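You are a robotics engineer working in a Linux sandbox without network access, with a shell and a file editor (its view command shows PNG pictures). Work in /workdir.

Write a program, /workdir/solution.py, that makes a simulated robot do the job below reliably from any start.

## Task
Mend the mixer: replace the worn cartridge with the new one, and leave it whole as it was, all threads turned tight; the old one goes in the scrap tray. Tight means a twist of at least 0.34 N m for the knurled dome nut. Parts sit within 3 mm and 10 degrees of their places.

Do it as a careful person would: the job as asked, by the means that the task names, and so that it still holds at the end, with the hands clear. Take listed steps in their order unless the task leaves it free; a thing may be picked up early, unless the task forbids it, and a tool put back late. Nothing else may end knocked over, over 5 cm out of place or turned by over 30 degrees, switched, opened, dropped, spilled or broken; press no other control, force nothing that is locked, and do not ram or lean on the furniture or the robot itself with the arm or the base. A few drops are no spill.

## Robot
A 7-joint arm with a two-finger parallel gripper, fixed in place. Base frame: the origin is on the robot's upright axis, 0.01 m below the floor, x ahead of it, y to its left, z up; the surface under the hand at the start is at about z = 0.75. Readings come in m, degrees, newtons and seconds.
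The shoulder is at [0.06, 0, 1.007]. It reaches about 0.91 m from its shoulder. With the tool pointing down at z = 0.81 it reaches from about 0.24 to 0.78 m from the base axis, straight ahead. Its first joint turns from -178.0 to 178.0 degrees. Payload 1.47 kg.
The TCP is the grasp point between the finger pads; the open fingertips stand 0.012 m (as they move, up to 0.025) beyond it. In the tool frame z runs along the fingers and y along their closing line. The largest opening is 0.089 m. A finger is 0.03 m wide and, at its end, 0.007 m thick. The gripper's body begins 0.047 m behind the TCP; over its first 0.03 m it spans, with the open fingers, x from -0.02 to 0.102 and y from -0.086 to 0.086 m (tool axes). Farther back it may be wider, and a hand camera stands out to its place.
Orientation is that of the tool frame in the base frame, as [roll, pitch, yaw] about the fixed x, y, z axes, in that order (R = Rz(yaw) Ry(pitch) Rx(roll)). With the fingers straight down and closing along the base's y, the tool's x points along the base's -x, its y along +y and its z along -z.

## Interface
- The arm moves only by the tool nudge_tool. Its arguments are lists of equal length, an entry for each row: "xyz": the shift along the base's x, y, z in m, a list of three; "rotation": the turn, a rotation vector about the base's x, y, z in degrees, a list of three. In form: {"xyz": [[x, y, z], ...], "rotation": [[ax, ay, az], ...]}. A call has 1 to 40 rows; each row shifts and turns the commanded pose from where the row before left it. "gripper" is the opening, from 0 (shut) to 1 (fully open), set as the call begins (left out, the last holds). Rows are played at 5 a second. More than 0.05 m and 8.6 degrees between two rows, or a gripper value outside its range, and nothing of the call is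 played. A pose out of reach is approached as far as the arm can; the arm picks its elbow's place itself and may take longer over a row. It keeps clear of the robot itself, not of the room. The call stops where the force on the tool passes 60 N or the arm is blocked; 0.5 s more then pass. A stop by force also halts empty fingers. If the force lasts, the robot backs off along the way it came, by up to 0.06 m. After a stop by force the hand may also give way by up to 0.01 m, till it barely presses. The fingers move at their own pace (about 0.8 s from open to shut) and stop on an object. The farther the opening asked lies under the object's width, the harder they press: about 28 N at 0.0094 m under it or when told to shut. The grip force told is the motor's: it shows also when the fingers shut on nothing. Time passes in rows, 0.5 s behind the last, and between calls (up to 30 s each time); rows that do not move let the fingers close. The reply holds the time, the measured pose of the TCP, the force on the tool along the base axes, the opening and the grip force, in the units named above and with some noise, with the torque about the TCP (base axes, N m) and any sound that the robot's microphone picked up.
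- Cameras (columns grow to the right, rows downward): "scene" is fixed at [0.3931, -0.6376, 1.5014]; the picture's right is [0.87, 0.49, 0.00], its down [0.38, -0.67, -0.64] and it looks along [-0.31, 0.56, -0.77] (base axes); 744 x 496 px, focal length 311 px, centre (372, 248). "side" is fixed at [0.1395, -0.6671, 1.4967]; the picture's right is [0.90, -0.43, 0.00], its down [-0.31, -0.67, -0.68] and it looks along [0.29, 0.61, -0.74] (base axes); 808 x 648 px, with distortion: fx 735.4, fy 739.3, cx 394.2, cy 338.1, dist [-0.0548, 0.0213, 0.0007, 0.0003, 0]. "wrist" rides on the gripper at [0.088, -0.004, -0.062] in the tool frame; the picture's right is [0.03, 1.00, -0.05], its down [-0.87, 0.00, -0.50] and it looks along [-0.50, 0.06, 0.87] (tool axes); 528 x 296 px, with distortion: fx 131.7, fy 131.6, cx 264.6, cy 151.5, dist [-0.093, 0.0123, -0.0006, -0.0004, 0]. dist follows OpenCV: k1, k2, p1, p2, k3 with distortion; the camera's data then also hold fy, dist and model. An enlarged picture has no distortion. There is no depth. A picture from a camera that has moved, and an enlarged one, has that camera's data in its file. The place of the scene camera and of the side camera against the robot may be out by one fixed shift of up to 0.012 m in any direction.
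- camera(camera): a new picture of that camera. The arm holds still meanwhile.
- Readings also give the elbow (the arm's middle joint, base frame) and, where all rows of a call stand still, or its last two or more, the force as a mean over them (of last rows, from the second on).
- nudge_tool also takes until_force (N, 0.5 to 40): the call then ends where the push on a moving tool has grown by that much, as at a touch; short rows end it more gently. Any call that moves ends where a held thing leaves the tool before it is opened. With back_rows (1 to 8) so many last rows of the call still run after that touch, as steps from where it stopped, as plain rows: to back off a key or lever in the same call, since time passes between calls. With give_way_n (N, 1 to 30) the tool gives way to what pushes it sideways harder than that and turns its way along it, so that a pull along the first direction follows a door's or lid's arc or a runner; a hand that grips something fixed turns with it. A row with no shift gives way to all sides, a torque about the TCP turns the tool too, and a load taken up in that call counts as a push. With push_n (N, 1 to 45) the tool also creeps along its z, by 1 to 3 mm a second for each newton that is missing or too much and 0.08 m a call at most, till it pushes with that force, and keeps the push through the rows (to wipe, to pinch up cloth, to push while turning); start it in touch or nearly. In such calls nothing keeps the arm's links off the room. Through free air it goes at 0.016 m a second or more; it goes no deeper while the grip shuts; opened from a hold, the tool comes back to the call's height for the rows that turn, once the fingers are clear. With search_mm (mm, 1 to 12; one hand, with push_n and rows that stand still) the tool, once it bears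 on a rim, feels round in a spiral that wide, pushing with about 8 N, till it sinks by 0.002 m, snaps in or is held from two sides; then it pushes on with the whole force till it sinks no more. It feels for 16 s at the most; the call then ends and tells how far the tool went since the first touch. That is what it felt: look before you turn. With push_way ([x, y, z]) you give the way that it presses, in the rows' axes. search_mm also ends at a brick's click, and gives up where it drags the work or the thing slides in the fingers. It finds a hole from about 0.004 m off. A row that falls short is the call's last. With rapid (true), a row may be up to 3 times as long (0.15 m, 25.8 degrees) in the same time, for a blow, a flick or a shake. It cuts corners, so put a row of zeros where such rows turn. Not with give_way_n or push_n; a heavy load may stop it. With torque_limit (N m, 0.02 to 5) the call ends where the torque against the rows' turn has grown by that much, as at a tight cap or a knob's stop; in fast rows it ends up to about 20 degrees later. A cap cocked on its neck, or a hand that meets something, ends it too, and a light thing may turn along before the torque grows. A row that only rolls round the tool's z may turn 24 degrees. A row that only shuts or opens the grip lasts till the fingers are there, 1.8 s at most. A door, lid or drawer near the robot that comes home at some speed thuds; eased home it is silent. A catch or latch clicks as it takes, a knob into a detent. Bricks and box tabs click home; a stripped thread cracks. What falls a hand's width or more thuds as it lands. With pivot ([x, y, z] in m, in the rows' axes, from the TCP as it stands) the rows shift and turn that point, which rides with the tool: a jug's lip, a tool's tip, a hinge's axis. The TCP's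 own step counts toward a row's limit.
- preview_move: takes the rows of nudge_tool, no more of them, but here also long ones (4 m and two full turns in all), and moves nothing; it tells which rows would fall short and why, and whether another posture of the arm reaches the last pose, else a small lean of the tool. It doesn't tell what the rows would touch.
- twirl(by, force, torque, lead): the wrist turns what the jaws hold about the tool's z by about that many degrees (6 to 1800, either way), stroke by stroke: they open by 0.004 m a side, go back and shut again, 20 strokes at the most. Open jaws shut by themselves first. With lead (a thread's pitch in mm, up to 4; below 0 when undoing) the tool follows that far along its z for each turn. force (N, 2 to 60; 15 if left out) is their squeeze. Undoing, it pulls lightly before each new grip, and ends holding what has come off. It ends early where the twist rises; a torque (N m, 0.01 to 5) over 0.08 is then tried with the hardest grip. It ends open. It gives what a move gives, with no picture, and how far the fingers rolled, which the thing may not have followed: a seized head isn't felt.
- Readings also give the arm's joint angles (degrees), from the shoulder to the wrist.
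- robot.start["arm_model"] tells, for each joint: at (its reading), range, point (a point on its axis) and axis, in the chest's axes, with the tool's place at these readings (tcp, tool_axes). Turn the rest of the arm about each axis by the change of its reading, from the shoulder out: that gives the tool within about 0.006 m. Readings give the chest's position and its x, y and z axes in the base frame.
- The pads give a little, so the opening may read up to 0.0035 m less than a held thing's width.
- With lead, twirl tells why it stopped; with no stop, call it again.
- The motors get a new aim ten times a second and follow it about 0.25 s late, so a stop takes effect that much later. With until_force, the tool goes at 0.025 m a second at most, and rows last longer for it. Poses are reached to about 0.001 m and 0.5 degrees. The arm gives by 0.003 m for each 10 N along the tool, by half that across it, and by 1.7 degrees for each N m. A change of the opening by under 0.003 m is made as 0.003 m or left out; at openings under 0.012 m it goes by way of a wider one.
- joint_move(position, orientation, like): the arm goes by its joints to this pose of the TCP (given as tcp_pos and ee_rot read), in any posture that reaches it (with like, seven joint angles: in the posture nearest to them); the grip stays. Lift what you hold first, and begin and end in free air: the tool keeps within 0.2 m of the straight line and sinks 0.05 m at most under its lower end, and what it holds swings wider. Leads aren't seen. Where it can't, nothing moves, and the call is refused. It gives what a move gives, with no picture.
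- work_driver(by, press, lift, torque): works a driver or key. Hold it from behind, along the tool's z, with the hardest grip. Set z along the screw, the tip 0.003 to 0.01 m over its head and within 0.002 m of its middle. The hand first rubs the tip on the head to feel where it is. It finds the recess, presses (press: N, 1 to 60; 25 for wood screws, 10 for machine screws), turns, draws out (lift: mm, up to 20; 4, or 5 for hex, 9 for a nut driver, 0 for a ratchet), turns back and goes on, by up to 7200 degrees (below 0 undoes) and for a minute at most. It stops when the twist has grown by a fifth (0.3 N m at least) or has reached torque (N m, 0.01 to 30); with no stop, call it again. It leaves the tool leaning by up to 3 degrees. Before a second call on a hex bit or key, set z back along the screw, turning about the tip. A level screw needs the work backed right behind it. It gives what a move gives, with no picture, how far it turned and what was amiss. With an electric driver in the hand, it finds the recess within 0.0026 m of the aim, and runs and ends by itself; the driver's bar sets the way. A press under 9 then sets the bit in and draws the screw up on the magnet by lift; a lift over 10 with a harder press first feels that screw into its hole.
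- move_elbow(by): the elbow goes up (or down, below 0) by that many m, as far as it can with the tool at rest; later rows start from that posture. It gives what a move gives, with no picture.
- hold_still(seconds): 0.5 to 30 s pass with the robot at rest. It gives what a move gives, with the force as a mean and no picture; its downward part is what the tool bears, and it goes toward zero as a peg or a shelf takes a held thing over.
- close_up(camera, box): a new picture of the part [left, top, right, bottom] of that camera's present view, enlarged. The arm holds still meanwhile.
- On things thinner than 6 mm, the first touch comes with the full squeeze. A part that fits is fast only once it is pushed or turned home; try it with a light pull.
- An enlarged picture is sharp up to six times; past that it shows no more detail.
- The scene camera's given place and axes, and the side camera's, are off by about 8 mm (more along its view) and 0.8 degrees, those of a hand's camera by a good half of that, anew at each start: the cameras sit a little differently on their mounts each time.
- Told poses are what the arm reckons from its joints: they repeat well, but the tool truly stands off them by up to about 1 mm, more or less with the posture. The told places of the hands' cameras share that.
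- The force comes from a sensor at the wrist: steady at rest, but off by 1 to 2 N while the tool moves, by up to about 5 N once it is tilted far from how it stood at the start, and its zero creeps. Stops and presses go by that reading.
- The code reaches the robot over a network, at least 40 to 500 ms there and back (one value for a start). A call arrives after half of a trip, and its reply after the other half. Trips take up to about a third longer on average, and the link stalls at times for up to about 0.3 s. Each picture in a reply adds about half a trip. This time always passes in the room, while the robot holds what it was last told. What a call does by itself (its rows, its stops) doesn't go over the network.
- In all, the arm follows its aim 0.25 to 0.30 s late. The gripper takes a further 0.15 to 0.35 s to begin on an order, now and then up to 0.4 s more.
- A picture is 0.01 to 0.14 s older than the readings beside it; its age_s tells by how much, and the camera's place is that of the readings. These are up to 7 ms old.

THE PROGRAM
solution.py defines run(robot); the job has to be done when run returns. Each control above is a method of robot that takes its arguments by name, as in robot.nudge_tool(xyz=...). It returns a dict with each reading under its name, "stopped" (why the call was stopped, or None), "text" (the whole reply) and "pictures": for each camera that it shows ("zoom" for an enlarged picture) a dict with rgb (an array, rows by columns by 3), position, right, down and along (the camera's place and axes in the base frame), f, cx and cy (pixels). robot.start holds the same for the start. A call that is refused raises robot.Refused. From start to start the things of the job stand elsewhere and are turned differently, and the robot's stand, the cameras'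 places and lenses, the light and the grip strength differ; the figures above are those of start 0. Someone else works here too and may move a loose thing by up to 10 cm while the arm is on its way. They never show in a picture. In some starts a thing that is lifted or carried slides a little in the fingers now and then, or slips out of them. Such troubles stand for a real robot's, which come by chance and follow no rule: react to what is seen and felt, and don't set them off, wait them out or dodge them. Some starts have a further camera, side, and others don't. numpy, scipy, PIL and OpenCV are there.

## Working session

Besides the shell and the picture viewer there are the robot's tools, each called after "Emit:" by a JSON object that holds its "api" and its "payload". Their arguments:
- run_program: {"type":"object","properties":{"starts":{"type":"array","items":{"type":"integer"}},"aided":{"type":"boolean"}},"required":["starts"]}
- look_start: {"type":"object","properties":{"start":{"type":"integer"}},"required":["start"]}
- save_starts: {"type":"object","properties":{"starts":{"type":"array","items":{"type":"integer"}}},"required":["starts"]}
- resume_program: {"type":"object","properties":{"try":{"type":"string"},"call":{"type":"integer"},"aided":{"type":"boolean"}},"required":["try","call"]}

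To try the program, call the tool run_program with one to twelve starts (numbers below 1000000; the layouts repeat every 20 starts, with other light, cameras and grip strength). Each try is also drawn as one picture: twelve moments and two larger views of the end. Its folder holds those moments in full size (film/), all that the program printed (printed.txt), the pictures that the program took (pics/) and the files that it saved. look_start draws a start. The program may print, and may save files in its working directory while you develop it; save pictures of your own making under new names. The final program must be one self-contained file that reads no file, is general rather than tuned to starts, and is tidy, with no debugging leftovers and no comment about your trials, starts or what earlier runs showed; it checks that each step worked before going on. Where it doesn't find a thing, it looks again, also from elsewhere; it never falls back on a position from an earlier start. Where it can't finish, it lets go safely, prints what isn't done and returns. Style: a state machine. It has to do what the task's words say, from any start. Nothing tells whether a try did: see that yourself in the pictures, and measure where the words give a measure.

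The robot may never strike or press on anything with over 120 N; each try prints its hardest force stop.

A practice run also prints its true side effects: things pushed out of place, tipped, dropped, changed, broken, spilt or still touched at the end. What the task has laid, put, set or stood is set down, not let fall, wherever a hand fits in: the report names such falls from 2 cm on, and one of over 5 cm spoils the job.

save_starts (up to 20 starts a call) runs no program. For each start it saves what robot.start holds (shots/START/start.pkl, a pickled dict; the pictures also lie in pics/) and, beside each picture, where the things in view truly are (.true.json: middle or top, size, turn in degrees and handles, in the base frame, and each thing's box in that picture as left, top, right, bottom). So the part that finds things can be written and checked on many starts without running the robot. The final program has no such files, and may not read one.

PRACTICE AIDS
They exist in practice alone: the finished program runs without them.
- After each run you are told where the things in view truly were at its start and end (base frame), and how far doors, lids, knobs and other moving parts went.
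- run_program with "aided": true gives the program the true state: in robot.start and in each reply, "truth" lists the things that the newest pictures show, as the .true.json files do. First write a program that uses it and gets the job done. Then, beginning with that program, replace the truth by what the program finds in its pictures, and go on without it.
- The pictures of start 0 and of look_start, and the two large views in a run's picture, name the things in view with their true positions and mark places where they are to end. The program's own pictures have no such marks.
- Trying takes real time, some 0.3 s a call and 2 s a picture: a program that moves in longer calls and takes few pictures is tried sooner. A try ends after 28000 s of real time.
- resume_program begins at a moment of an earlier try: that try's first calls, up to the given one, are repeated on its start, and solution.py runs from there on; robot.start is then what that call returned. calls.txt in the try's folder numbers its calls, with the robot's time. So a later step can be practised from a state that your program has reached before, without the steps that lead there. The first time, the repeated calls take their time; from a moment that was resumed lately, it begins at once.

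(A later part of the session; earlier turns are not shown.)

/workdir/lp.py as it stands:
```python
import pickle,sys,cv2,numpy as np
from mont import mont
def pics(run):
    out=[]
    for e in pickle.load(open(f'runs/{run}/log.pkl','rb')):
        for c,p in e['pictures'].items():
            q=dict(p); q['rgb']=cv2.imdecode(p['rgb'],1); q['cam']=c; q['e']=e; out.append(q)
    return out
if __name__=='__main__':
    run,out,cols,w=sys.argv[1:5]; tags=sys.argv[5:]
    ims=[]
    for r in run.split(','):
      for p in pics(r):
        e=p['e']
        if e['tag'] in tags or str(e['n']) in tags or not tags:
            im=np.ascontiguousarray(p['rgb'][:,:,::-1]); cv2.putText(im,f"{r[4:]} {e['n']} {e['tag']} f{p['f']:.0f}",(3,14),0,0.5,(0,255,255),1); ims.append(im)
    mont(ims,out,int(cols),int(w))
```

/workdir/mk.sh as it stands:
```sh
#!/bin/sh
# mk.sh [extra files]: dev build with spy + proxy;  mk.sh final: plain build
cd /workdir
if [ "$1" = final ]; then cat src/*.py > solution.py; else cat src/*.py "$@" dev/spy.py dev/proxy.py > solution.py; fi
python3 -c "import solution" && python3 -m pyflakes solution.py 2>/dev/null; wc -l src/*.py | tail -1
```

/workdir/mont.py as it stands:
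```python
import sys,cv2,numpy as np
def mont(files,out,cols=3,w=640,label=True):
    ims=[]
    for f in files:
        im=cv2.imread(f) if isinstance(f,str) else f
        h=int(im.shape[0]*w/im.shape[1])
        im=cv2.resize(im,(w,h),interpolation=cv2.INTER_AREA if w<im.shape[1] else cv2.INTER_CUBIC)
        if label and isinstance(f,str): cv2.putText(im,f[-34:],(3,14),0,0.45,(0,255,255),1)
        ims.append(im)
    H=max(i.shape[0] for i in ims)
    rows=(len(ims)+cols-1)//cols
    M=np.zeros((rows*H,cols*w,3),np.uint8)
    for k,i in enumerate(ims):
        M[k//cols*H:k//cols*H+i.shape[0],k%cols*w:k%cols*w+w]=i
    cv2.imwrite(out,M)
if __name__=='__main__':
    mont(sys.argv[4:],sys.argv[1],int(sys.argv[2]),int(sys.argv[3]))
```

```bash
cd /workdir && cat src/6_bench.py
```

```text
@dataclass(eq=False)
class Thing:
    name: str
    shape: Shape
    pose: Pose = None

    @property
    def middle(self):
        return self.pose.place(self.shape.middle)


@dataclass(eq=False)
class Part(Thing):
    """A part of the mixer; heights are along its axis, from its foot."""
    seat: float = 0.0     # height of its foot over the table when it is home
    tips: float = 0.0     # how far down the fingertips come when it stands
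    width: float = 0.0    # its width there
    waist: float = 0.0    # where it is gripped when it has fallen over
    girth: float = 0.0    # its width there
    turns: tuple = ()     # headings of the hand, from its own, in which it can be gripped
    rests: tuple = ()     # axes with which it can lie

    def grasp(self, angle):
        """The hand's pose, in the part's own axes, when it grips it from above."""
        return Pose((self.tips + tip_length(self.width)) * UP, fingers_down(angle))


def spun(step, *tilts, span=360):
    return tuple(turn("z", heading) @ tilt for tilt in tilts for heading in range(0, span, step))


class Bench:
    """Knows where the things on the table are, looks for them and carries them about."""

    def __init__(self, arm, camera, mixer, scale, table):
        self.arm, self.camera, self.scale, self.table = arm, camera, scale, table
        upright = np.eye(3)
        self.lever = Part("lever", Shape(lever_solids(), scale), None,
                          *np.array([LEVER_SEAT, 2, 42, 0, 42]) * scale / 1000, (0, 20, -20, 180, 160, 200),
                          spun(8, upright, turn("xy", 90, -7), turn("xy", -90, -7), turn("xy", 180, 3)))
        self.nut = Part("nut", Shape(nut_solids(), scale), None,
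                        *np.array([NUT_SEAT, 2.5, 52, 12, 52]) * scale / 1000, tuple(range(0, 360, 20)),
                        (upright, turn("x", 180)) + spun(12, turn("y", 90)))
        self.worn, self.new = (Part(name, Shape(cartridge_solids(), scale), None,
                                    *np.array([CARTRIDGE_SEAT, 48, 9, 20, 35]) * scale / 1000, (0, 90, 180, 270),
                                    spun(15, upright, span=90) + spun(10, turn("y", 90)))
                               for name in ("worn cartridge", "new cartridge"))
        layers = [cartridge_solids(CARTRIDGE_SEAT), nut_solids(NUT_SEAT), lever_solids(LEVER_SEAT)]
        self.stages = [Shape(sum(layers[:count], body_solids()), scale) for count in range(4)]
        self.fitted = {self.worn, self.nut, self.lever}
        self.mixer = Thing("mixer", self.stages[3], mixer)
        self.carried = self.held = self.righting = None
        self.foiled = []
        self.blue_places = table.patches(blueness, 0.035, 0.035)
        self.tray, *self.red_places = table.patches(redness, 0.11, 0.005)
        self.spares = None

    def attach(self, part):
        self.fitted.add(part)
        self.mixer.shape, part.pose = self.stages[len(self.fitted)], None

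    def detach(self, part, rise=0.0):
        self.fitted.remove(part)
        self.mixer.shape, part.pose = self.stages[len(self.fitted)], self.home(part).shifted(rise * UP)

    def home(self, part):
        return self.mixer.pose.shifted(part.seat * UP)

    def others(self, but=None):
        return [part for part in (self.lever, self.nut, self.worn, self.new)
                if part.pose and part not in (but, self.carried)]

    def obstacles(self, but=None):
        spout = self.mixer.pose.place(along(np.array([-0.115, 0, 0.085]), 0.085 * UP, 0.01) * self.scale)
        things = [thing.pose.place(thing.shape.points[::7]) for thing in self.others(but) + [self.mixer]]
        return np.vstack([self.table.obstacles, spout] + things)

    def choose(self, hands, merits, gap, part):
        """The index of the best hand pose: within reach, clear of other things and not foiled before."""
        obstacles = self.obstacles(part)
        clear = np.array([clearance(hand, gap, obstacles) if feasible(hand) else -1.0 for hand in hands])
        foiled = np.array([sum(apart(hand.p, old.p) < 0.01 and np.trace(hand.R.T @ old.R) > 2.6 for old in self.foiled)
                           for hand in hands])
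        best = np.argmax(np.minimum(clear, 0.025) + 3 * np.minimum(clear, 0.008) - 0.04 * foiled + merits)
        require(clear[best] > -1.0, f"the {part.name} is out of reach")
        return best

    def hover(self, place, R=None, lowest=0.055):
        """Rises, then goes over a place at a height above the mixer that clears everything on the way."""
        R = fingers_down(azimuth(place), self.camera.lean) if R is None else R
        here, obstacles = self.arm.spot, self.obstacles()
        for z in self.table.z + CAP_TOP * self.scale + np.arange(lowest, 0.17, 0.02):
            start, end = Pose(at_height(here.p, z), here.R), Pose(at_height(place, z), R)
            if min(clearance(hand, self.arm.gap, obstacles) for hand in way(start, end)) > 0.012:
                break
        if z > self.arm.hand.p[2] + 0.005:
            self.arm.move(start, 0.03)
        self.arm.move(end)

    def look(self, thing, point, radius):
        """A close view for a thing, which knows what the mixer and the carried part hide."""
        if self.carried:
            self.carried.pose = self.arm.hand @ self.held
        return self.camera.close(point, radius, [(other.shape, other.pose) for other in (self.mixer, self.carried)
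                                                 if other not in (thing, None)])

    def search(self, hints, span):
        """Places to look at, and from how high: the hints, then the table round them, the nearest first."""
        for hint in hints:
            yield at_height(hint, self.table.z), 0.055
        places = at_height(hints[0], self.table.z) + square(span, 0.11).reshape(-1, 3)
        high = self.table.obstacles[self.table.obstacles[:, 2] > self.table.z + 0.12]
        for place in places[np.argsort(apart(places, hints[0]))]:
            if (0.27 < apart(place, SHOULDER) < 0.76 and abs(azimuth(place)) < 85
                    and not (apart(high, place) < 0.01).any()):
                yield place, 0.145

    def find_mixer(self, angle=0.0):
        """Finds where the mixer now stands, and ends over it with the hand turned by an angle from its heading."""
        def doubt(pose):
            return abs(wrap(pose.heading - mixer.pose.heading)) / 1500 - pose.match

        mixer, shape = self.mixer, self.mixer.shape
        for place, height in self.search([mixer.pose.p], 0.11):
            pose = Pose(place, mixer.pose.R)
            for lowest in (height, 0.055, 0.055):
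                self.hover(pose.p, fingers_down(pose.heading + angle), lowest)
                view = self.look(mixer, pose.p + 0.07 * UP, 0.095)
                found = shape.scan(view, [Pose(pose.p, R) for R in spun(5, pose.R)], square(0.06, 0.003), 0.003)
                found = [shape.refine([view], guess, LEVEL) for guess in [pose] + sorted(found, key=doubt)[:2]]
                last, pose = pose, min(found, key=doubt)
                if pose.match < GOOD_MATCH:
                    break
                if apart(pose.p, last.p) < 0.012 and lowest < 0.1:
                    mixer.pose = pose
                    return
        raise Setback("the mixer is nowhere to be seen")

    def find_tray(self):
        """Finds the middle of the red scrap tray."""
        for place, height in self.search([self.tray] + self.red_places, 0.11):
            for lowest in (height, 0.055, 0.055):
                self.hover(place, None, lowest)
                places = place + 0.015 * UP + square(0.18, 0.003)
                red = redness(self.camera.close(place, 0.13).colours(places, 0.003))
                red = np.nan_to_num(red - np.nanmedian(red))
                smooth = ndimage.gaussian_filter(red, 5)
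                patches, _ = ndimage.label(ndimage.binary_opening(ndimage.median_filter(red, 7) > 0.6 * smooth.max(),
                                                                  iterations=3))
                patch = places[patches == patches.flat[smooth.argmax()]]
                middle, sides, _ = cv2.minAreaRect(np.float32(1000 * patch[:, :2]))
                last, place = place, at_height(np.array(middle) / 1000, self.table.z)
                if smooth.max() < 0.25 or max(sides) > 180 or apart(place, self.mixer.middle) < 0.08:
                    break
                if apart(place, last) < 0.015 and min(sides) > 85:
                    self.tray = place
                    return
        raise Setback("the scrap tray is nowhere to be seen")

    def find(self, part):
        """Finds where and how a part lies, on the table or on top of the mixer."""
        if part in self.fitted:
            self.detach(part)
        if self.arm.gap < 0.06:
            self.hover(self.arm.spot.p, self.arm.spot.R)
            self.arm.grip(FULL_GAP)
        for place, height in self.search([part.middle] if part.pose else self.blue_places, 0.66):
            self.hover(place, None, height)
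            first = self.look(part, place + 0.06 * UP, part.shape.radius + 0.065)
            for guess in self.sightings(part, first, place):
                views, middle = [first], guess.place(part.shape.middle)
                for heading in azimuth(middle) + np.array([-70, 70]):
                    self.hover(middle + 0.025 * towards(heading), fingers_down(heading))
                    views.append(self.look(part, middle, part.shape.radius + 0.02))
                if self.examine(part, views, guess):
                    return
        raise Setback(f"the {part.name} is nowhere to be seen")

    def sightings(self, part, view, place):
        """The poses round a place in which one view seems to show a part; the likeliest first."""
        shape, found = part.shape, []
        for spot in place + 0.003 * UP + square(0.06, 0.06).reshape(-1, 3):
            found += shape.scan(view, [shape.resting(spot, R) for R in part.rests], square(0.03, 0.003), 0.003)[:4]
        found = [shape.refine([view], pose, TILTING) for pose in found
                 if pose.match > 0.4 * GOOD_MATCH and shape.in_sight(view, pose)]
        if apart(place, self.mixer.pose.p) < 0.08:
            shifts = square(0.004, 0.002)[:, :, None] + np.arange(0, 0.03, 0.002)[:, None] * UP
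            found.append(shape.refine([view], shape.scan(view, [self.home(part)], shifts, 0.002)[0], LEVEL))
        while found and best_of(found).match > GOOD_MATCH:
            best = best_of(found)
            yield best
            found = [pose for pose in found if apart(pose.place(shape.middle), best.place(shape.middle)) > 0.02]

    def examine(self, part, views, guess):
        """Tells from several views whether what was sighted is the part, and if so notes its pose."""
        def belief(pose):
            return pose.match - 20 * max(self.table.z - 0.003 - pose.place(shape.points)[:, 2].min(), 0)

        shape, middle = part.shape, guess.place(part.shape.middle)
        guesses = [guess] + [Pose(middle - R @ shape.middle, R) for R in part.rests]
        sight = np.arange(-0.009, 0.03, 0.003)[:, None] * unit(views[0].eye.p - middle)
        found = [shape.scan(view, guesses, square(0.006, 0.002)[:, :, None] + sight, 0.003) for view in views[1:]]
        pose = max((shape.reconcile(views, pose) for poses in found for pose in poses[:3]), key=belief)
        if pose.R[2, 2] > math.cos(math.radians(4)):
            R = turn("z", pose.heading)
            pose = Pose(pose.place(shape.middle) - R @ shape.middle, R, pose.match)
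        patch = pose.place(shape.middle) + square(0.012, 0.003)
        blue = np.median(np.nan_to_num([blueness(view.colours(patch, 0.003)) for view in views])) > 0.2
        seen = sum(shape.in_sight(view, pose) for view in views)
        if belief(pose) < GOOD_MATCH or seen < 2 or blue != (part is self.new):
            return False
        if part is self.new:
            rib = along(np.array([-18.9, 0, 16]), np.array([-18.9, 0, 33]), 2)[None] * shape.mm
            trials = [Pose(pose.p, pose.R @ turn("z", angle), pose.match) for angle in part.turns]
            red = redness(np.array([[view.colours(trial.place(rib), 0.001) for view in views] for trial in trials]))
            pose = trials[np.nansum(np.exp(2 * red), (1, 2, 3)).argmax()]
        part.pose = pose
        return True

    def approach(self, thing, hand, width, slack=0.0):
        """Comes down round a thing with open fingers, looking on the way that it is still there."""
        self.hover(hand.p - 0.05 * hand.R[:, 2], hand.R)
        self.arm.grip(width + 0.015)
        self.arm.move(hand.shifted(-0.05 * hand.R[:, 2]), 0.025)
        view = self.look(thing, thing.middle, min(thing.shape.radius + 0.015, 0.095))
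        pose = thing.shape.refine([view], thing.pose, LEVEL)
        require(pose.match > 0.7 * GOOD_MATCH and apart(pose.p, thing.pose.p) < 0.004, f"the {thing.name} has moved")
        if self.arm.feel(hand, 4.0):
            require(self.arm.hand.p[2] < hand.p[2] + slack, "something is in the way of the fingers")
            self.arm.back_off(0.002)

    def pull(self, part, height):
        """Lifts the gripped part and rocks it where it sticks; pulls less hard where the mixer starts to follow."""
        arm = self.arm
        self.held = arm.hand.inverse() @ part.pose
        top, force = arm.hand.p[2] + height, 6.0
        stuck, patience = 0, 0 if part is self.nut else 90
        while arm.hand.p[2] < top or arm.load[2] < -2.5:
            if stuck > patience or arm.hand.p[2] > top + 0.012:
                arm.press(0.0)
                return False
            arm.lean(-force)
            if arm.load[2] < -4.0:
                stuck += 1
                arm.rock()
                if stuck % 8 == 0:
                    lifted = arm.hand.p[2]
                    arm.press(0.0)
                    force = max(force - 1.2, 5.0) if arm.hand.p[2] < lifted - 0.0025 else force + 0.7
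        self.carried, self.righting = part, fingers_down(0)
        return True

    def on_mixer(self, part):
        return apart(part.pose.p, self.mixer.pose.p) < 0.015 and part.pose.p[2] > self.table.z + 0.05

    def upright_grasps(self, part):
        """Ways to grip a standing part: (hand, width, axes in which to lay it with the hand facing out, merit)."""
        for angle in part.turns:
            hand = part.pose @ part.grasp(angle)
            own = 0 if part is self.nut else angle
            awkward = abs(wrap(hand.heading - azimuth(hand.p))) / 3 + abs(wrap(own))
            yield hand, part.width, fingers_down(own), -0.0001 * awkward

    def fallen_grasps(self, part):
        """Ways to grip a fallen part; those that also turn it towards upright have more merit."""
        pose, top = part.pose, bearing(part.pose.R[:, 2])
        tilt = math.degrees(math.acos(max(pose.R[2, 2], -1)))
        if part is self.lever and tilt < 135:
            handle = pose.place(np.array([-50, 0, 26.3]) * part.shape.mm) + (tip_length(0) - 0.009) * UP
            for side in (-1, 1):
                yield Pose(handle, fingers_down(top + 90 * side)), 0.006, fingers_down(0, 0, -50 * side), 0.0
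            return
        if tilt < 150:
            headings = [top]
        else:
            headings = pose.heading + np.array([-90, 90] if part is self.lever else part.turns)
        tilt = min(tilt, 90)
        for heading in headings:
            for about, pitch, more in ((0, -0.31 * tilt, tilt), (0, 0, 0), (180, 0, 0)):
                R = fingers_down(heading + about, pitch)
                hand = Pose(pose.place(part.waist * UP) + (0.01 - tip_length(part.girth)) * R[:, 2], R)
                awkward = abs(wrap(heading + about - azimuth(hand.p)))
                yield hand, part.girth, fingers_down(about, pitch + more), 0.03 * bool(more) - 0.00003 * awkward

    def rakes(self, part):
        """Where leaning fingers can be set down beyond a part, to draw it nearer over bare table."""
        points, hub = part.pose.place(part.shape.points), part.pose.place(0.015 * UP)
        if points[:, 2].min() > self.table.z + 0.008 or min(apart(hub, self.tray), apart(hub, self.spares)) < 0.07:
            return
        for heading, pitch in itertools.product(azimuth(hub) + np.array([0, -25, 25, -50, 50]), (20, 35, 50)):
            lane, R = Pose(at_height(hub, self.table.z), turn("z", heading)), fingers_down(heading, pitch)
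            ahead, aside, _ = lane.own(points).T
            tips = lane.place(np.array([ahead[np.abs(aside) < 0.025].max() + 0.02, 0.0, 0.005 + 0.015 * R[2, 0]]))
            if self.table.room.flat[apart(self.table.places, hub - 0.05 * towards(heading)).argmin()] > 0.025:
                yield Pose(tips - tip_length(0) * R[:, 2], R)

    def rake(self, part, hand):
        self.hover(hand.p, hand.R)
        self.arm.grip(0.015)
        self.arm.move(hand.shifted(0.06 * UP), 0.025)
        require(not self.arm.feel(hand), "something is in the way of the fingers")
        self.arm.feel(hand.shifted(-0.065 * towards(hand.heading)), 6.0)
        part.pose = part.pose.shifted(0.8 * (self.arm.hand.p - hand.p))
        self.arm.move(self.arm.spot.shifted(0.01 * towards(hand.heading)))

    def pick_up(self, part):
        """Picks a part up as it lies, and notes how to lay it down so that it stands better."""
        self.find(part)
        standing = part.pose.R[2, 2] > 0.85
        hands, widths, lays, merits = zip(*(self.upright_grasps if standing else self.fallen_grasps)(part))
        rakes = tuple(self.rakes(part))
        best = self.choose(hands + rakes, merits + (-0.065,) * len(rakes), widths[0] + 0.015, part)
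        self.foiled.append((hands + rakes)[best])
        if best >= len(hands):
            self.rake(part, self.foiled[-1])
            raise Setback(f"the {part.name} first had to be drawn to where it can be gripped")
        if standing and part is self.nut:
            part.pose = hands[best] @ part.grasp(0).inverse()
        self.approach(part, hands[best], widths[best], 0.011 if standing else 0.006)
        self.arm.clasp(widths[best])
        self.foiled.pop()
        require(self.pull(part, 0.025 if self.on_mixer(part) else 0.002), f"the {part.name} does not come up")
        self.righting = lays[best]

    def fetch(self, part):
        """Ends with a part upright in the hand, so turned that it can go onto the mixer."""
        for _ in range(6):
            self.pick_up(part)
            if self.held.R[2, 2] < -0.98 and feasible(self.home(part) @ self.held.inverse()):
                return
            self.park()
        raise Setback(f"the {part.name} cannot be stood up")

    def lay(self, places, merits, R):
        """Sets the carried part down at the best of some places, with axes near R as seen facing out."""
        part, options = self.carried, []
        for (place, merit), off in itertools.product(zip(places, merits), range(-120, 121, 30)):
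            pose = part.shape.resting(place, turn("z", azimuth(place) + off) @ R @ self.held.R)
            options.append((pose @ self.held.inverse(), merit - 0.0001 * abs(off)))
        hands, merits = zip(*options)
        gap = self.arm.gap + 0.022
        hand = hands[self.choose(hands, merits, gap, part)]
        self.hover(hand.p, hand.R)
        self.arm.move(hand.shifted(1.5 * part.shape.radius * UP), 0.025)
        if not self.arm.feel(hand.shifted(-0.01 * UP)):
            self.table.room[apart(self.table.places, hand.p) < 0.12] = 0.0
            raise Setback("there is no table under the hand")
        droop = self.arm.hand.p[2] - hand.p[2]
        if part is self.lever and droop > 0.012:
            hand = hand.shifted(droop * towards((hand @ self.held).heading))
            self.arm.feel(hand, 10.0)
        part.pose, self.carried = hand @ self.held, None
        self.arm.grip(gap)
        self.arm.back_off(0.05)

    def park(self):
        """Sets the carried part down on bare table, behind the line from the spares to the scrap tray."""
        places, room = self.table.places[::5, ::5].reshape(-1, 3), self.table.room[::5, ::5].ravel()
        for middle, radius in [(part.middle, part.shape.radius) for part in self.others()] + [
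                (self.mixer.middle, 0.11), (self.tray, 0.08)]:
            room = np.minimum(room, apart(places, middle) - radius)
        across, behind, _ = Pose(self.spares, turn("z", bearing(self.tray - self.spares))).own(places).T
        behind *= np.sign(azimuth(self.spares) - azimuth(self.tray))
        inside = np.min([behind, across + 0.05, apart(self.tray, self.spares) - across], 0) + 0.06
        stretch = np.maximum(np.abs(apart(places, SHOULDER) - 0.52) - 0.08, 0)
        merits = np.minimum(np.minimum(room, inside), 0.1) - 0.5 * stretch - 0.04 * apart(places, self.mixer.pose.p)
        best = np.argsort(-merits)[:60]
        self.lay(places[best], merits[best], self.righting)

    def check_hold(self):
        """Sees how far the carried part has slid down in the fingers; False if it no longer sits straight."""
        shape, pose = self.carried.shape, self.arm.hand @ self.held
        view = self.look(self.carried, pose.place(shape.middle) - 0.005 * UP, shape.radius + 0.01)
        pose = shape.scan(view, [pose], np.arange(-0.016, 0.002, 0.0005)[:, None] * UP, 0.001)[0]
        pose = shape.refine([view], pose, FREE[[2]])
        if pose.match < 0.6 * GOOD_MATCH:
            return False
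        self.held = self.arm.hand.inverse() @ pose
        return True

    def fit(self, part, within):
        """Lowers the carried part onto the mixer and feels about until it sinks to within a height of its seat."""
        self.find_mixer(self.held.inverse().heading)
        self.arm.sounds = ""
        home = self.home(part)
        tries = [np.zeros(3)] + [radius * towards(home.heading + 180 * i + 360 * (i // 2) / count)
                                 for radius, count in ((0.0017, 6), (0.0034, 10)) for i in range(count)]
        for off in tries:
            hand = home.shifted(off) @ self.held.inverse()
            self.arm.move(Pose(at_height(hand.p, self.arm.hand.p[2]), hand.R))
            self.arm.feel(hand.shifted(-0.003 * UP), 4.0)
            straight = self.check_hold()
            part.pose = self.arm.hand @ self.held
            if part.pose.p[2] < home.p[2] + within:
                self.carried = None
                return
            self.arm.back_off(0.004)
            require(straight, f"the {part.name} has turned in the fingers")
        raise Setback(f"the {part.name} does not go on")

    def push_home(self, top, forces):
        """Presses on the mixer's axis with shut fingers, harder each time, until its top snaps or is down."""
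        arm = self.arm
        arm.back_off(0.03)
        self.hover(arm.spot.p, fingers_down(self.mixer.pose.heading))
        arm.grip(0.0)
        home = Pose(at_height(arm.spot.p, self.table.z + top * self.scale + tip_length(0)), arm.spot.R)
        require(arm.feel(home.shifted(-0.008 * UP)), "there is nothing to press on")
        require(-0.003 < arm.hand.p[2] - home.p[2] < 0.019, "it does not stand at the right height")
        for force in forces:
            arm.push(force)
            arm.back_off(0.005)
            if arm.snapped or arm.feel(home.shifted(-0.008 * UP)) and arm.hand.p[2] < home.p[2] + 0.0005:
                return
        require(arm.hand.p[2] < home.p[2] + 0.001, "it does not go home")

    def let_go(self):
        """Frees the hand after a setback: what it still carries is set down, and the open fingers back off."""
        if self.carried and self.arm.holding:
            self.park()
            return
        if self.carried:
            self.carried.pose = self.carried.shape.resting(at_height(self.arm.hand.p, self.table.z), np.eye(3))
            self.carried = None
        self.arm.grip(self.arm.gap + 0.015)
        self.arm.back_off(np.clip(self.table.z + 0.2 - self.arm.hand.p[2], 0.0, 0.05))
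```

```bash
cd /workdir && cat src/7_repair.py; cat dev/x2.py; cat dev/spy.py
```

```text
class Repair:
    """The state machine: each state is one step of the job, and checks that it worked."""

    def __init__(self, robot):
        self.robot = robot
        self.arm = Arm(robot)
        self.camera = Camera(robot, self.arm)
        self.dots = self.bench = self.heading = None
        # state: (its step, the state that follows it, the state that follows a setback)
        self.states = {
            "find the mixer": (self.find_mixer, "measure the mixer", "find the mixer"),
            "measure the mixer": (self.measure_mixer, "survey the table", "find the mixer"),
            "survey the table": (self.survey_table, "pull the lever off", "find the mixer"),
            "pull the lever off": (self.pull_lever, "lay the lever aside", "check the lever is off"),
            "lay the lever aside": (self.lay_aside, "check the lever is off", "check the lever is off"),
            "check the lever is off": (self.check_lever, "unscrew the nut", "pull the lever off"),
            "unscrew the nut": (self.unscrew_nut, "lay the nut aside", "check the nut is off"),
            "lay the nut aside": (self.lay_aside, "check the nut is off", "check the nut is off"),
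            "check the nut is off": (self.check_nut, "pull the worn cartridge", "unscrew the nut"),
            "pull the worn cartridge": (self.pull_worn, "scrap the worn cartridge", "pull the worn cartridge"),
            "scrap the worn cartridge": (self.scrap_worn, "put the new cartridge in", "pull the worn cartridge"),
            "put the new cartridge in": (self.insert_new, "start the nut", "put the new cartridge in"),
            "start the nut": (self.start_nut, "screw the nut down", "check the nut is down"),
            "screw the nut down": (self.screw_nut, "check the nut is down", "check the nut is down"),
            "check the nut is down": (self.check_down, "tighten the nut", "take the nut off again"),
            "take the nut off again": (self.free_nut, "start the nut", "screw the nut down"),
            "tighten the nut": (self.tighten_nut, "straighten the mixer", "screw the nut down"),
            "straighten the mixer": (self.straighten, "put the lever on", "tighten the nut"),
            "put the lever on": (self.fit_lever, "inspect the mixer", "put the lever on"),
            "inspect the mixer": (self.inspect, "done", "inspect the mixer"),
        }

    def run(self, state="find the mixer"):
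        setbacks = Counter()
        while state != "done" and setbacks[state] < 8:
            step, then, otherwise = self.states[state]
            try:
                step()
                state = then
            except (Setback, self.robot.Refused) as setback:
                print(f"Could not {state}: {setback}.")
                setbacks[state] += 1
                self.recover()
                state = otherwise
        while state != "done":
            print(f"Not done: {state}.")
            state = self.states[state][1]

    def recover(self):
        for _ in range(3):
            try:
                if self.bench:
                    self.bench.let_go()
                else:
                    self.arm.back_off(0.03)
                return
            except (Setback, self.robot.Refused) as setback:
                print(f"Could not free the hand: {setback}.")

    def find_mixer(self):
        """Looks over the table for the red and the blue dot on the lever's cap."""
        start = azimuth(self.arm.hand.p)
        self.arm.swing(Pose(polar(start, 0.4, 1.12), fingers_down(start)))
        self.arm.grip(FULL_GAP)
        places = [polar(angle, radius, TABLE_HEIGHT + CAP_TOP)
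                  for radius, count in ((0.39, 7), (0.56, 9), (0.64, 10)) for angle in np.linspace(-55, 75, count)]
        for place in sorted(places, key=lambda place: apart(place, polar(start / 2 + 10, 0.47, 0))):
            self.arm.move(Pose(at_height(place, 1.07), fingers_down(azimuth(place), self.camera.lean)))
            self.dots = find_dots(self.camera.close(place, 0.11), place, 0.14, 0.0008)
            if self.dots is not None:
                return
        raise Setback("the dots on its cap are nowhere to be seen")

    def measure_mixer(self):
        """Sights the dots from all round and touches the cap, which also tells how the camera truly sits."""
        views, pixels, missed = [], [], 0
        for angle, *offset in LOOKOUTS:
            cap = self.dots.mean(0)
            heading = azimuth(cap) + angle
            self.arm.move(Pose(cap + turn("z", heading) @ offset, fingers_down(heading)))
            view = self.camera.close(cap, 0.03)
            seen = find_dots(view, cap, 0.03, 0.00025)
            if seen is None:
                missed += 1
                require(views and missed < 3, "the dots went out of sight")
                continue
            views.append(view)
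            pixels.append(view.project(seen))
            self.dots, misfit = seen, 0.0
            if len(views) > 1:
                self.camera.fix, self.dots, misfit = triangulate(views, pixels, seen)
            require(misfit < 0.0008 and abs(self.dots[0, 2] - TABLE_HEIGHT - CAP_TOP) < 0.05, "the sightings disagree")
        self.arm.grip(0.0)
        cap = self.dots.mean(0) + tip_length(0) * UP
        require(self.arm.feel(Pose(cap - 0.022 * UP, self.arm.spot.R)), "its cap is not where it was seen")
        rise = (self.arm.hand.p[2] - cap[2]) * UP
        self.camera.fix[:3] += rise @ views[-1].eye.R
        self.dots += rise
        self.arm.back_off(0.04)
        self.arm.grip(FULL_GAP)
        seen = find_dots(self.camera.close(self.dots.mean(0), 0.03), self.dots.mean(0), 0.03, 0.00025)
        require(seen is not None and apart(seen, self.dots).max() < 0.003, "it has moved")

    def survey_table(self):
        red, blue = self.dots
        scale = apart(red, blue) / DOT_SPACING
        R = turn("z", bearing(red - blue) - 90)
        mixer = Pose((red + blue) / 2 - R @ [0.002, 0.0, CAP_TOP] * scale, R)
        views = []
        self.arm.move(Pose(at_height(self.arm.spot.p, 1.05), self.arm.spot.R))
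        for heading in azimuth(mixer.p) + np.array([-35, -8, 20, 48]):
            radius = np.clip(apart(mixer.p, SHOULDER) - 0.1, 0.39, 0.48) + 0.002 * self.camera.lean
            self.arm.move(Pose(polar(heading, radius, 1.07), fingers_down(heading, 28 + self.camera.lean)))
            views.append(self.camera.wide())
        self.bench = bench = Bench(self.arm, self.camera, mixer, scale, Table(views, mixer))
        self.heading = mixer.heading
        bench.find(bench.new)
        bench.spares = bench.new.pose.p

    def reach_round(self, part):
        bench = self.bench
        bench.find_mixer()
        bench.approach(bench.mixer, bench.home(part) @ part.grasp(0), part.width)

    def pull_off(self, part, height):
        bench = self.bench
        if part in bench.fitted:
            self.reach_round(part)
            self.arm.clasp(part.width)
            bench.detach(part)
            require(bench.pull(part, height), "it sits too tight")
        else:
            bench.pick_up(part)

    def pull_lever(self):
        self.pull_off(self.bench.lever, 0.02)

    def pull_worn(self):
        self.pull_off(self.bench.worn, 0.026)

    def lay_aside(self):
        self.bench.park()

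    def locate(self, part):
        """Looks for a part, and gives its distance from its seat."""
        bench = self.bench
        bench.find(part)
        off = part.pose.p - bench.home(part).p
        if np.linalg.norm(off) > 0.0065:
            return math.inf
        bench.attach(part)
        return off[2]

    def check_off(self, part):
        require(self.locate(part) == math.inf and not self.bench.on_mixer(part), "it is still on the mixer")

    def check_lever(self):
        self.check_off(self.bench.lever)

    def check_nut(self):
        self.check_off(self.bench.nut)

    def check_down(self):
        require(self.locate(self.bench.nut) < 0.002, "it is not on its seat")

    def grip_nut(self, wrist, tips=KNURL_GRIP):
        """Opens the fingers, turns the wrist to an angle and grips the nut with the fingertips at a height."""
        arm, bench, width = self.arm, self.bench, self.bench.nut.width
        arm.grip(width + 0.012)
        arm.roll(wrist - arm.wrist)
        place = bench.mixer.pose.p + (tips * bench.scale + tip_length(width)) * UP
        arm.move(Pose(place, fingers_down(arm.spot.heading)), 0.005)
        arm.tare()
        arm.clasp(width)

    def stroke(self, angle, push, rate, limit):
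        """Turns the gripped nut while bearing down on it; False where the twist rose to the limit."""
        self.arm.press(push)
        pieces = math.ceil(abs(angle) / rate / 8)
        free = all(self.arm.roll(angle / pieces, rate, THREAD_PITCH * angle / pieces / 360, 0, torque_limit=limit)
                   and abs(self.arm.load[5]) < limit + 0.04 for _ in range(pieces))
        self.arm.press(0.0)
        return free

    def loosen(self, tips, push):
        """Turns the nut a little while holding the mixer down by it, and tries whether it then runs freely."""
        self.grip_nut(-WRIST_RANGE, tips)
        self.stroke(16, push, 2.0, 1.0)
        self.grip_nut(-WRIST_RANGE)
        return self.stroke(24, 8.0, 3.0, 0.12)

    def lift_nut(self):
        """Tries with a light pull whether the gripped nut is off its thread, and if so carries it."""
        bench = self.bench
        bench.detach(bench.nut, THREAD_LENGTH)
        if not bench.pull(bench.nut, 0.008):
            bench.attach(bench.nut)
        return bench.carried is bench.nut

    def unscrew_nut(self):
        bench = self.bench
        if bench.nut not in bench.fitted:
            bench.pick_up(bench.nut)
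            return
        self.reach_round(bench.nut)
        self.grip_nut(-WRIST_RANGE)
        if self.lift_nut():
            return
        require(any(self.loosen(*hold) for hold in [(KNURL_GRIP, 12.0)] + HOLDS[:2]), "it sits too tight")
        for _ in range(9):
            self.grip_nut(-WRIST_RANGE)
            free = self.stroke(2 * WRIST_RANGE, 1.0, 15.0, 0.2)
            if self.lift_nut():
                return
            require(free, "it is still tight")
        raise Setback("it does not come off")

    def free_nut(self):
        bench = self.bench
        if bench.nut in bench.fitted:
            self.unscrew_nut()
            bench.park()

    def scrap_worn(self):
        bench = self.bench
        R = turn("z", -self.arm.spot.heading) @ self.arm.spot.R
        bench.find_tray()
        bench.lay([bench.tray + 0.004 * UP], [0.0], R)
        bench.find(bench.worn)
        bench.find_tray()
        require(apart(bench.worn.middle, bench.tray) < 0.035, "it is not in the tray")

    def insert_new(self):
        bench = self.bench
        bench.fetch(bench.new)
        bench.fit(bench.new, 0.017)
        self.arm.grip(0.035)
        bench.push_home(STEM_TOP, [25.0, HARDEST_PUSH])
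        bench.attach(bench.new)

    def start_nut(self):
        bench = self.bench
        bench.fetch(bench.nut)
        bench.fit(bench.nut, THREAD_LENGTH + 0.002)
        bench.attach(bench.nut)
        self.stroke(min(-WRIST_RANGE - self.arm.wrist, -5), 6.0, 7.0, 0.12)

    def screw_nut(self):
        if not self.arm.holding:
            self.reach_round(self.bench.nut)
        for _ in range(7):
            self.grip_nut(WRIST_RANGE)
            if not self.stroke(-2 * WRIST_RANGE, 8.0, 7.3, 0.12):
                self.arm.grip(self.bench.nut.width + 0.02)
                return
        raise Setback("it does not run down its thread")

    def wrench(self, tips, push):
        """Turns the nut on in small steps while holding the mixer down by it; gives the twist that was twice felt."""
        arm, twists = self.arm, [0.0] * 3
        self.reach_round(self.bench.nut)
        lowest = arm.spot.p[2] + 0.002
        self.grip_nut(12, tips)
        arm.press(push)
        for _ in range(12):
            arm.roll(-2.0, settle=0)
            if arm.hand.p[2] < lowest:
                break
            twists = sorted(twists + [arm.load[5]])
            if twists[-2] > 1.5 * TIGHT or twists[-3] > 1.27 * TIGHT:
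                break
            if arm.load[2] < push - 2:
                arm.lean(push)
        arm.press(0.0)
        arm.grip(self.bench.nut.width + 0.02)
        return twists[-2]

    def tighten_nut(self):
        for tips, push in HOLDS:
            reached = self.wrench(tips, push)
            if reached > 1.2 * TIGHT:
                print(f"The nut is tightened to {reached:.2f} N m.")
                return
            require(reached > 0.12, "it has not reached its seat")
        raise Setback("the twist stays too low")

    def straighten(self):
        """Turns the mixer back by its tight nut, if it has turned along."""
        for beyond in (0, 10):
            self.bench.find_mixer()
            off = wrap(self.heading - self.bench.mixer.pose.heading)
            if abs(off) < 15:
                return
            self.reach_round(self.bench.nut)
            self.grip_nut(-off / 2)
            self.stroke(off + beyond, -4.0, 2.0, TIGHT)
            self.arm.grip(self.bench.nut.width + 0.02)
            self.tighten_nut()

    def fit_lever(self):
        arm, bench = self.arm, self.bench
        bench.fetch(bench.lever)
        bench.fit(bench.lever, 0.007)
        arm.press(12.0)
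        arm.press(0.0)
        arm.grip(bench.lever.width + 0.022)
        if not arm.snapped:
            bench.push_home(CAP_TOP, [HARDEST_PUSH])
        arm.back_off(0.03)
        require(arm.snapped, "it is not fast on the stem")
        bench.attach(bench.lever)

    def inspect(self):
        self.arm.grip(FULL_GAP)
        self.bench.find_mixer()
        self.arm.move(self.arm.spot.shifted(0.1 * UP))
        print("The mixer is mended, and the worn cartridge lies in the scrap tray.")


def run(robot):
    Repair(robot).run()

# practice only: tip parts over to exercise the recoveries
_DONE=set()
def _tip(b,target):
    part=b.carried
    if part.name in _DONE: return
    _DONE.add(part.name); arm=b.arm
    rng=np.random.default_rng(int(b.scale*1e6)+len(_DONE))
    for k in range(200):
        place=at_height(arm.hand.p+rng.uniform(.2,.8)*(target-arm.hand.p)+rng.normal(0,.02+k/2000,3),b.table.z)
        room=b.table.room.flat[apart(b.table.places,place).argmin()]
        R=fingers_down(azimuth(place)+rng.uniform(-100,100),rng.uniform(50,62))
        hand=part.shape.resting(place+.012*UP,R@b.held.R)@b.held.inverse()
        if room>.04 and feasible(hand) and clearance(hand,.08,b.obstacles())>.015: break
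    else: return
    b.hover(hand.p,hand.R); arm.move(hand.shifted(.03*UP),.02); arm.feel(hand); arm.grip(arm.gap+.03)
    raise Setback('TEST tipped '+part.name)
_fit0=Bench.fit
def _fit(self,part,within):
    if part is not self.lever: _tip(self,self.mixer.pose.p)
    return _fit0(self,part,within)
Bench.fit=_fit
_scrap0=Repair.scrap_worn
def _scrap(self):
    _tip(self.bench,self.bench.tray); return _scrap0(self)
Repair.scrap_worn=_scrap

# ---- development only: trace of the calls against the truth
_TR=[]; _STACK=[]; _G={}
_NAMES={'lever':'mixer lever','nut':'knurled dome nut','mixer':'mixer body'}
def _say(t): _TR.append(f"{_G['robot'].n:4d} {'  '*len(_STACK)}{t}")
def _err(th,pose=None):
    r=_G['robot']; t=r.T.get(_NAMES.get(th.name,th.name)); pose=pose or th.pose
    if pose is None: return ''
    out=f"{th.name} m{pose.match:.2f} at {np.round(pose.p*1000,1)} h{pose.heading:.1f} tilt{math.degrees(math.acos(np.clip(pose.R[2,2],-1,1))):.0f}"
    if t:
        c=pose.place(np.array({'lever':[-32.5,0,18],'nut':[0,0,16],'mixer':[-32.5,0,46.5]}.get(th.name,[-1,0,34]))*th.shape.mm)
        out+=f" ERR {np.round((c-t['centre'])*1000,1)} yaw{wrap(pose.heading-t['yaw']-90):.0f} truetilt{t['tilt']}"
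    return out
def _wrap(cls,name,after=None,quiet=False):
    f=getattr(cls,name)
    def g(self,*a,**k):
        r=_G['robot']
        if not quiet: _say(name+' '+' '.join(x.name if isinstance(x,Thing) else f'{x:.4g}' for x in a if isinstance(x,(Thing,int,float))))
        _STACK.append(name); r.tag=name
        try:
            out=f(self,*a,**k)
            if after: _say(('' if not quiet else name+' ')+'= '+after(self,out,*a))
            return out
        except Setback as e:
            if not getattr(e,'said',0): e.said=1; _say(f'!! {name}: {e} gap {_G["arm"].gap} F {_G["arm"].load.round(1)}')
            raise
        finally:
            _STACK.pop(); r.tag=_STACK[-1] if _STACK else ''
    setattr(cls,name,g)
def _st(a): return f"p{np.round(a.hand.p*1000,1)} w{wrap(a.hand.heading-azimuth(a.hand.p)):.0f} lean{math.degrees(math.acos(min(1,-a.hand.R[2,2]))):.1f} F{a.load[:3].round(1)} T{a.load[3:].round(2)} gap{a.gap*1000:.1f}"
for _n in 'find_mixer survey_table pull_lever pull_worn lay_aside check_off unscrew_nut free_nut scrap_worn insert_new start_nut screw_nut tighten_nut straighten check_down fit_lever inspect recover'.split():
    if hasattr(Repair,_n): _wrap(Repair,_n)
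_wrap(Repair,'measure_mixer',lambda s,o:f"fix {np.round(s.camera.fix*1000,1)} s {apart(*s.dots)/.008:.3f}")
_wrap(Repair,'stroke',lambda s,o,*a:f"{a[0]:.0f} {o} {_yaws()} {_st(s.arm)}",True)
_wrap(Repair,'wrench',lambda s,o,*a:f'{o:.2f}')
_wrap(Repair,'locate',lambda s,o,*a:f"{o*1000:.1f}",True)
def _yaws():
    T=_G['robot'].T
    return f"yaws {wrap(T['knurled dome nut']['yaw']-T['mixer body']['yaw']):.0f}/{T['mixer body']['yaw']:.0f}" if T else ''
_roll=Arm.roll
def _rl(self,angle,*a,**k):
    o=_roll(self,angle,*a,**k)
    if angle==-2: _say(f"twist {self.load[5]:.2f} {_yaws()} z{self.hand.p[2]*1000:.1f} F{self.load[2]:.0f}")
    return o
Arm.roll=_rl
_wrap(Bench,'find_mixer',lambda s,o,*a:_err(s.mixer),True)
_wrap(Bench,'find_tray',lambda s,o,*a:f"{s.tray.round(3)} {_G['robot'].T.get('fct scrap',{}).get('top')}",True)
_wrap(Bench,'find'); _wrap(Bench,'examine',lambda s,o,p,v,g:f"{o} first {g.match:.2f} "+(_err(p) if o else f"{np.round(g.p,3)} m{max(q.match for q in _G['rec'][-6:]):.2f}"),True)
_G['rec']=[]; _reconcile=Shape.reconcile
def _rec(self,*a): _G['rec'].append(_reconcile(self,*a)); return _G['rec'][-1]
Shape.reconcile=_rec
_wrap(Bench,'approach',lambda s,o,t,*a:f"{t.name} m{_G['last'].match:.2f} d{np.round((_G['last'].p-t.pose.p)*1000,1)} {_st(s.arm)}",True)
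_wrap(Bench,'pull',lambda s,o,*a:f"{o} {_st(s.arm)}",True)
_wrap(Bench,'lay',lambda s,o,*a:_st(s.arm)); _wrap(Bench,'fit',lambda s,o,p,*a:f"over seat {(p.pose.p[2]-s.home(p).p[2])*1000:.1f} {_st(s.arm)}")
_wrap(Bench,'check_hold',lambda s,o:f"{o} slide {(s.held.p[2]-s.carried.grasp(0).p[2])*1000:.1f} "+_err(s.carried,_G['last']),True)
_wrap(Bench,'push_home',lambda s,o,top,*a:f"over {(s.arm.hand.p[2]-s.table.z-top*s.scale-.0244)*1000:.1f} {s.arm.sounds.split()}")
_wrap(Arm,'press',lambda s,o,f:f"{f} {o} {_st(s)}",True); _wrap(Arm,'feel',lambda s,o,*a:f"{o} {_st(s)}",True)
_wrap(Bench,'rake'); _wrap(Arm,'push',lambda s,o,f:f"{f} {_st(s)}",True)
_wrap(Bench,'choose',lambda s,o,h,m,g,p:f"{o} of {len(h)} merit {m[o]:.3f} clear {clearance(h[o],g,s.obstacles(p)):.3f} r {apart(h[o].p,SHOULDER):.2f}",True)
_refine=Shape.refine
def _ref(self,*a): _G['last']=_refine(self,*a); return _G['last']
Shape.refine=_ref
_init=Repair.__init__
def _ini(self,robot):
    _G['robot']=robot; _G['job']=self; _init(self,robot); _G['arm']=a=self.arm
    def extra():
        b=self.bench; d=dict(aim_p=a.aim.p,aim_R=a.aim.R,p=a.hand.p,R=a.hand.R,gap=a.gap,fix=self.camera.fix.copy(),stack=list(_STACK))
        if b: d.update(s=b.scale,stage=len(b.fitted),mixer=(b.mixer.pose.p,b.mixer.pose.R),carried=b.carried and (b.carried.name,b.held.p,b.held.R))
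        return d
    robot.extra=extra
Repair.__init__=_ini
_run0=run
def run(robot):
    np.set_printoptions(suppress=True,linewidth=200)
    try: _run0(robot)
    finally:
        open('trace.txt','w').write('\n'.join(_TR)+'\n'); print('calls',robot.n,'wall',round(robot.log[-1]['wall']))
```

```bash
cd /workdir && cat lib2.py; cat dev/proxy.py; ls runs | tail -30; ls runs/027_25* | head; sed -n 1,30p runs/027_25*/trace.txt
```

```text
import glob,pickle,os,time,sys
for f in sorted(glob.glob('/workdir/src/*.py')): exec(compile(open(f).read(),f,'exec'))
from lp import pics
from mont import mont
np.set_printoptions(suppress=True,linewidth=200,precision=2)
def truths(run):
    T={}; out={}
    for e in pickle.load(open(f'runs/{run}/log.pkl','rb')):
        for t in e.get('truth') or []: T[t['name']]=dict(t,n=e['n'])
        out[e['n']]=dict(T)
    return out
RUNS=[f'015_start{i}' for i in range(1,13)]
CAL=pickle.load(open('/workdir/cal.pkl','rb'))
def frame(run):
    C=CAL[run]; s=np.linalg.norm(C['dots'][0]-C['dots'][1])/.008; h=C['h']; c=C['dots'].mean(0)-turn('z',h)@[.002*s,0,.1472*s]
    return C['fix'],s,c,h
def mkview(p,fix=None):
    x=p['e']['extra']; return View(p,x['fix'] if fix is None else fix,Pose(x['p'],x['R']),x['gap'])
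def draw(v,shape,pose,text='',k=1):
    im=cv2.resize(np.ascontiguousarray(v.picture['rgb'][:,:,::-1]),None,fx=k,fy=k,interpolation=cv2.INTER_CUBIC)
    pts=pose.place(shape.points[shape.outline(pose.own(v.eye.p))]); pts=pts[v.shows(pts)]
    for q in v.project(pts): cv2.circle(im,tuple(int(round(((a+.5)*k-.5)*8)) for a in q),5,(255,0,255),-1,cv2.LINE_AA,3)
    cv2.putText(im,text,(3,18),0,.6,(0,255,255),2); return im


import pickle as _pk, time as _time
class _Proxy:
    def __init__(s,r):
        s._r=r; s.start=r.start; s.Refused=r.Refused; s.n=0; s.log=[]; s.tag=''; s.T={}; s.extra=None; s.t0=_time.time()
        s._keep('start',{},r.start)
    def _keep(s,name,k,r):
        for t in r.get('truth') or []: s.T[t['name']]=t
        e={a:b for a,b in r.items() if a!='pictures'}; e.update(n=s.n,call=name,args=k,tag=s.tag,wall=_time.time()-s.t0,pictures={})
        if s.extra: e['extra']=s.extra()
        for c,p in r['pictures'].items():
            q=dict(p); q['rgb']=cv2.imencode('.png',np.ascontiguousarray(p['rgb']))[1]; e['pictures'][c]=q
        s.log.append(e)
    def __getattr__(s,name):
        f=getattr(s._r,name)
        def g(**k):
            s.n+=1
            try: r=f(**k)
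            except s.Refused as e:
                print(s.n,name,'REFUSED',e); raise
            s._keep(name,k,r); return r
        return g
    def save(s): _pk.dump(s.log,open('log.pkl','wb'))
_run=run
def run(robot):
    p=_Proxy(robot)
    try: _run(p)
    finally: p.save()
023_start20
023_start23
023_start26
023_start31
023_start34
023_start35
023_start37
024_start12
025_start21
025_start22
025_start24
025_start25
025_start27
025_start28
025_start29
025_start30
025_start32
025_start33
025_start34
025_start36
026_start32
027_start21
027_start22
027_start25
027_start27
027_start28
027_start30
027_start33
027_start36
028_start28ls: cannot access 'runs/027_25*': No such file or directory
sed: can't read runs/027_25*/trace.txt: No such file or directory
```

```bash
cd /workdir && cat sub.py mkr.py; python3 - <<'E'
import json,glob
for s in range(0,20):
    fs=glob.glob(f'shots/{s}/**/*.true.json',recursive=True)
    seen={}
    for f in fs:
        d=json.load(open(f))
        items=d if isinstance(d,list) else d.get('things',d)
        for t in items:
            seen[t['name']]=t
    if s==0: print(list(seen)); print(seen.get('fct scrap'))
    print(s,[(k,[round(x*1000) for x in v['size']]) for k,v in seen.items() if 'tray' in k or 'scrap' in k or 'spare' in k or k=='mixer body'])
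E
```

```text
def sub(f,*pairs):
    s=open(f).read()
    for a,b in pairs:
        assert s.count(a)==1,(f,a,s.count(a)); s=s.replace(a,b)
    open(f,'w').write(s)
def cut(f,a,b,new):
    s=open(f).read(); i=s.index(a); j=s.index(b,i+1) if b else len(s); open(f,'w').write(s[:i]+new+s[j:])
"""mkr.py RUN CALL STATE: dev build that resumes in a state with the bench rebuilt from that run's log"""
import sys,os,pickle,base64,zlib
from lib2 import *
run,call,state=sys.argv[1],int(sys.argv[2]),sys.argv[3]
P=pics(run); T=truths(run)[call]; T0=truths(run)[45]
L=pickle.load(open(f'runs/{run}/log.pkl','rb'))
x0=next(e['extra'] for e in L if 's' in e.get('extra',{})); x=L[call]['extra']
views=[mkview(p) for p in P if p['e']['call']=='camera' and p['e']['tag']=='survey_table'][-4:]
t=Table(views,Pose(*x0['mixer']))
D=dict(room=t.room.astype(np.float16),obstacles=t.obstacles,blue=t.patches(blueness,.035,.035),red=t.patches(redness,.11,.005),x0=x0,x=x,T={k:v.get('centre') or v['top'] for k,v in T.items()},spares=T0['new cartridge']['centre'])
open('dev/res.py','w').write(f'''
import pickle,base64,zlib
_D=pickle.loads(zlib.decompress(base64.b64decode({base64.b64encode(zlib.compress(pickle.dumps(D)))!r})))
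def _resume(robot):
    job=Repair(robot); x,x0=_D['x'],_D['x0']; job.camera.fix=x['fix']
    t=Table.__new__(Table); t.z=x0['mixer'][0][2]; t.places=x0['mixer'][0]+square(0.66,Table.CELL); t.room=_D['room'].astype(float); t.obstacles=_D['obstacles']
    t.patches=lambda tint,*a:_D['blue'] if tint is blueness else _D['red']
    job.bench=b=Bench(job.arm,job.camera,Pose(*x['mixer']),x['s'],t); job.heading=Pose(*x0['mixer']).heading; b.spares=np.array(_D['spares'])
    b.fitted=set()
    for p,n in ((b.worn,'worn cartridge'),(b.new,'new cartridge'),(b.nut,'knurled dome nut'),(b.lever,'mixer lever')):
        c=np.array(_D['T'].get(n,b.mixer.pose.p+.1*UP))
        if apart(c,b.mixer.pose.p)<.04 and c[2]>t.z+.08: b.attach(p)
        else: p.pose=p.shape.resting(at_height(c,t.z),np.eye(3))
    b.mixer.shape=b.stages[len(b.fitted)]
    return job
def run(robot):
    job=_resume(robot)
    if '_prep' in globals(): _prep(job)
    job.run({state!r})
''')
os.system('./mk.sh dev/res.py '+' '.join(sys.argv[4:]))
['mixer body', 'new cartridge', 'knurled dome nut', 'mixer lever', 'fct scrap', 'white spares tray', 'mixer leaflet']
{'name': 'fct scrap', 'top': [0.37, -0.351, 0.754], 'size': [0.118, 0.13], 'yaw': -113.0}
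0 [('mixer body', [165, 151, 90]), ('fct scrap', [118, 130]), ('white spares tray', [117, 117, 13])]
1 [('mixer body', [176, 161, 96]), ('fct scrap', [120, 123]), ('scrap tray', [126, 129, 21])]
2 [('mixer body', [173, 158, 95]), ('fct scrap', [107, 128])]
3 [('mixer body', [165, 151, 90]), ('fct scrap', [112, 128])]
4 [('mixer body', [168, 153, 92]), ('fct scrap', [106, 123]), ('white spares tray', [115, 115, 12])]
5 [('mixer body', [167, 153, 92]), ('fct scrap', [120, 124])]
6 [('mixer body', [176, 161, 96]), ('fct scrap', [122, 128]), ('scrap tray', [128, 135, 22]), ('white spares tray', [118, 118, 12])]
7 [('mixer body', [181, 165, 99]), ('fct scrap', [111, 124]), ('white spares tray', [115, 115, 12])]
8 [('mixer body', [160, 146, 88]), ('fct scrap', [108, 126]), ('white spares tray', [117, 117, 11])]
9 [('mixer body', [173, 158, 95]), ('fct scrap', [117, 121])]
10 [('mixer body', [180, 164, 98]), ('fct scrap', [108, 134])]
11 [('mixer body', [167, 153, 92]), ('fct scrap', [116, 124]), ('scrap tray', [122, 130, 21])]
12 [('mixer body', [167, 152, 91]), ('fct scrap', [107, 132]), ('white spares tray', [103, 103, 11]), ('scrap tray', [112, 139, 22])]
13 [('mixer body', [173, 159, 95]), ('fct scrap', [109, 129]), ('white spares tray', [110, 110, 13])]
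14 [('mixer body', [159, 145, 87]), ('fct scrap', [110, 124]), ('white spares tray', [118, 118, 12])]
15 [('mixer body', [166, 152, 91]), ('fct scrap', [121, 124])]
16 [('mixer body', [170, 156, 93]), ('fct scrap', [116, 115])]
17 [('mixer body', [173, 158, 94]), ('fct scrap', [108, 131]), ('white spares tray', [104, 104, 12])]
18 [('mixer body', [172, 157, 94]), ('fct scrap', [120, 133]), ('white spares tray', [118, 118, 13])]
19 [('mixer body', [164, 150, 90]), ('fct scrap', [119, 125]), ('white spares tray', [119, 119, 13])]
```

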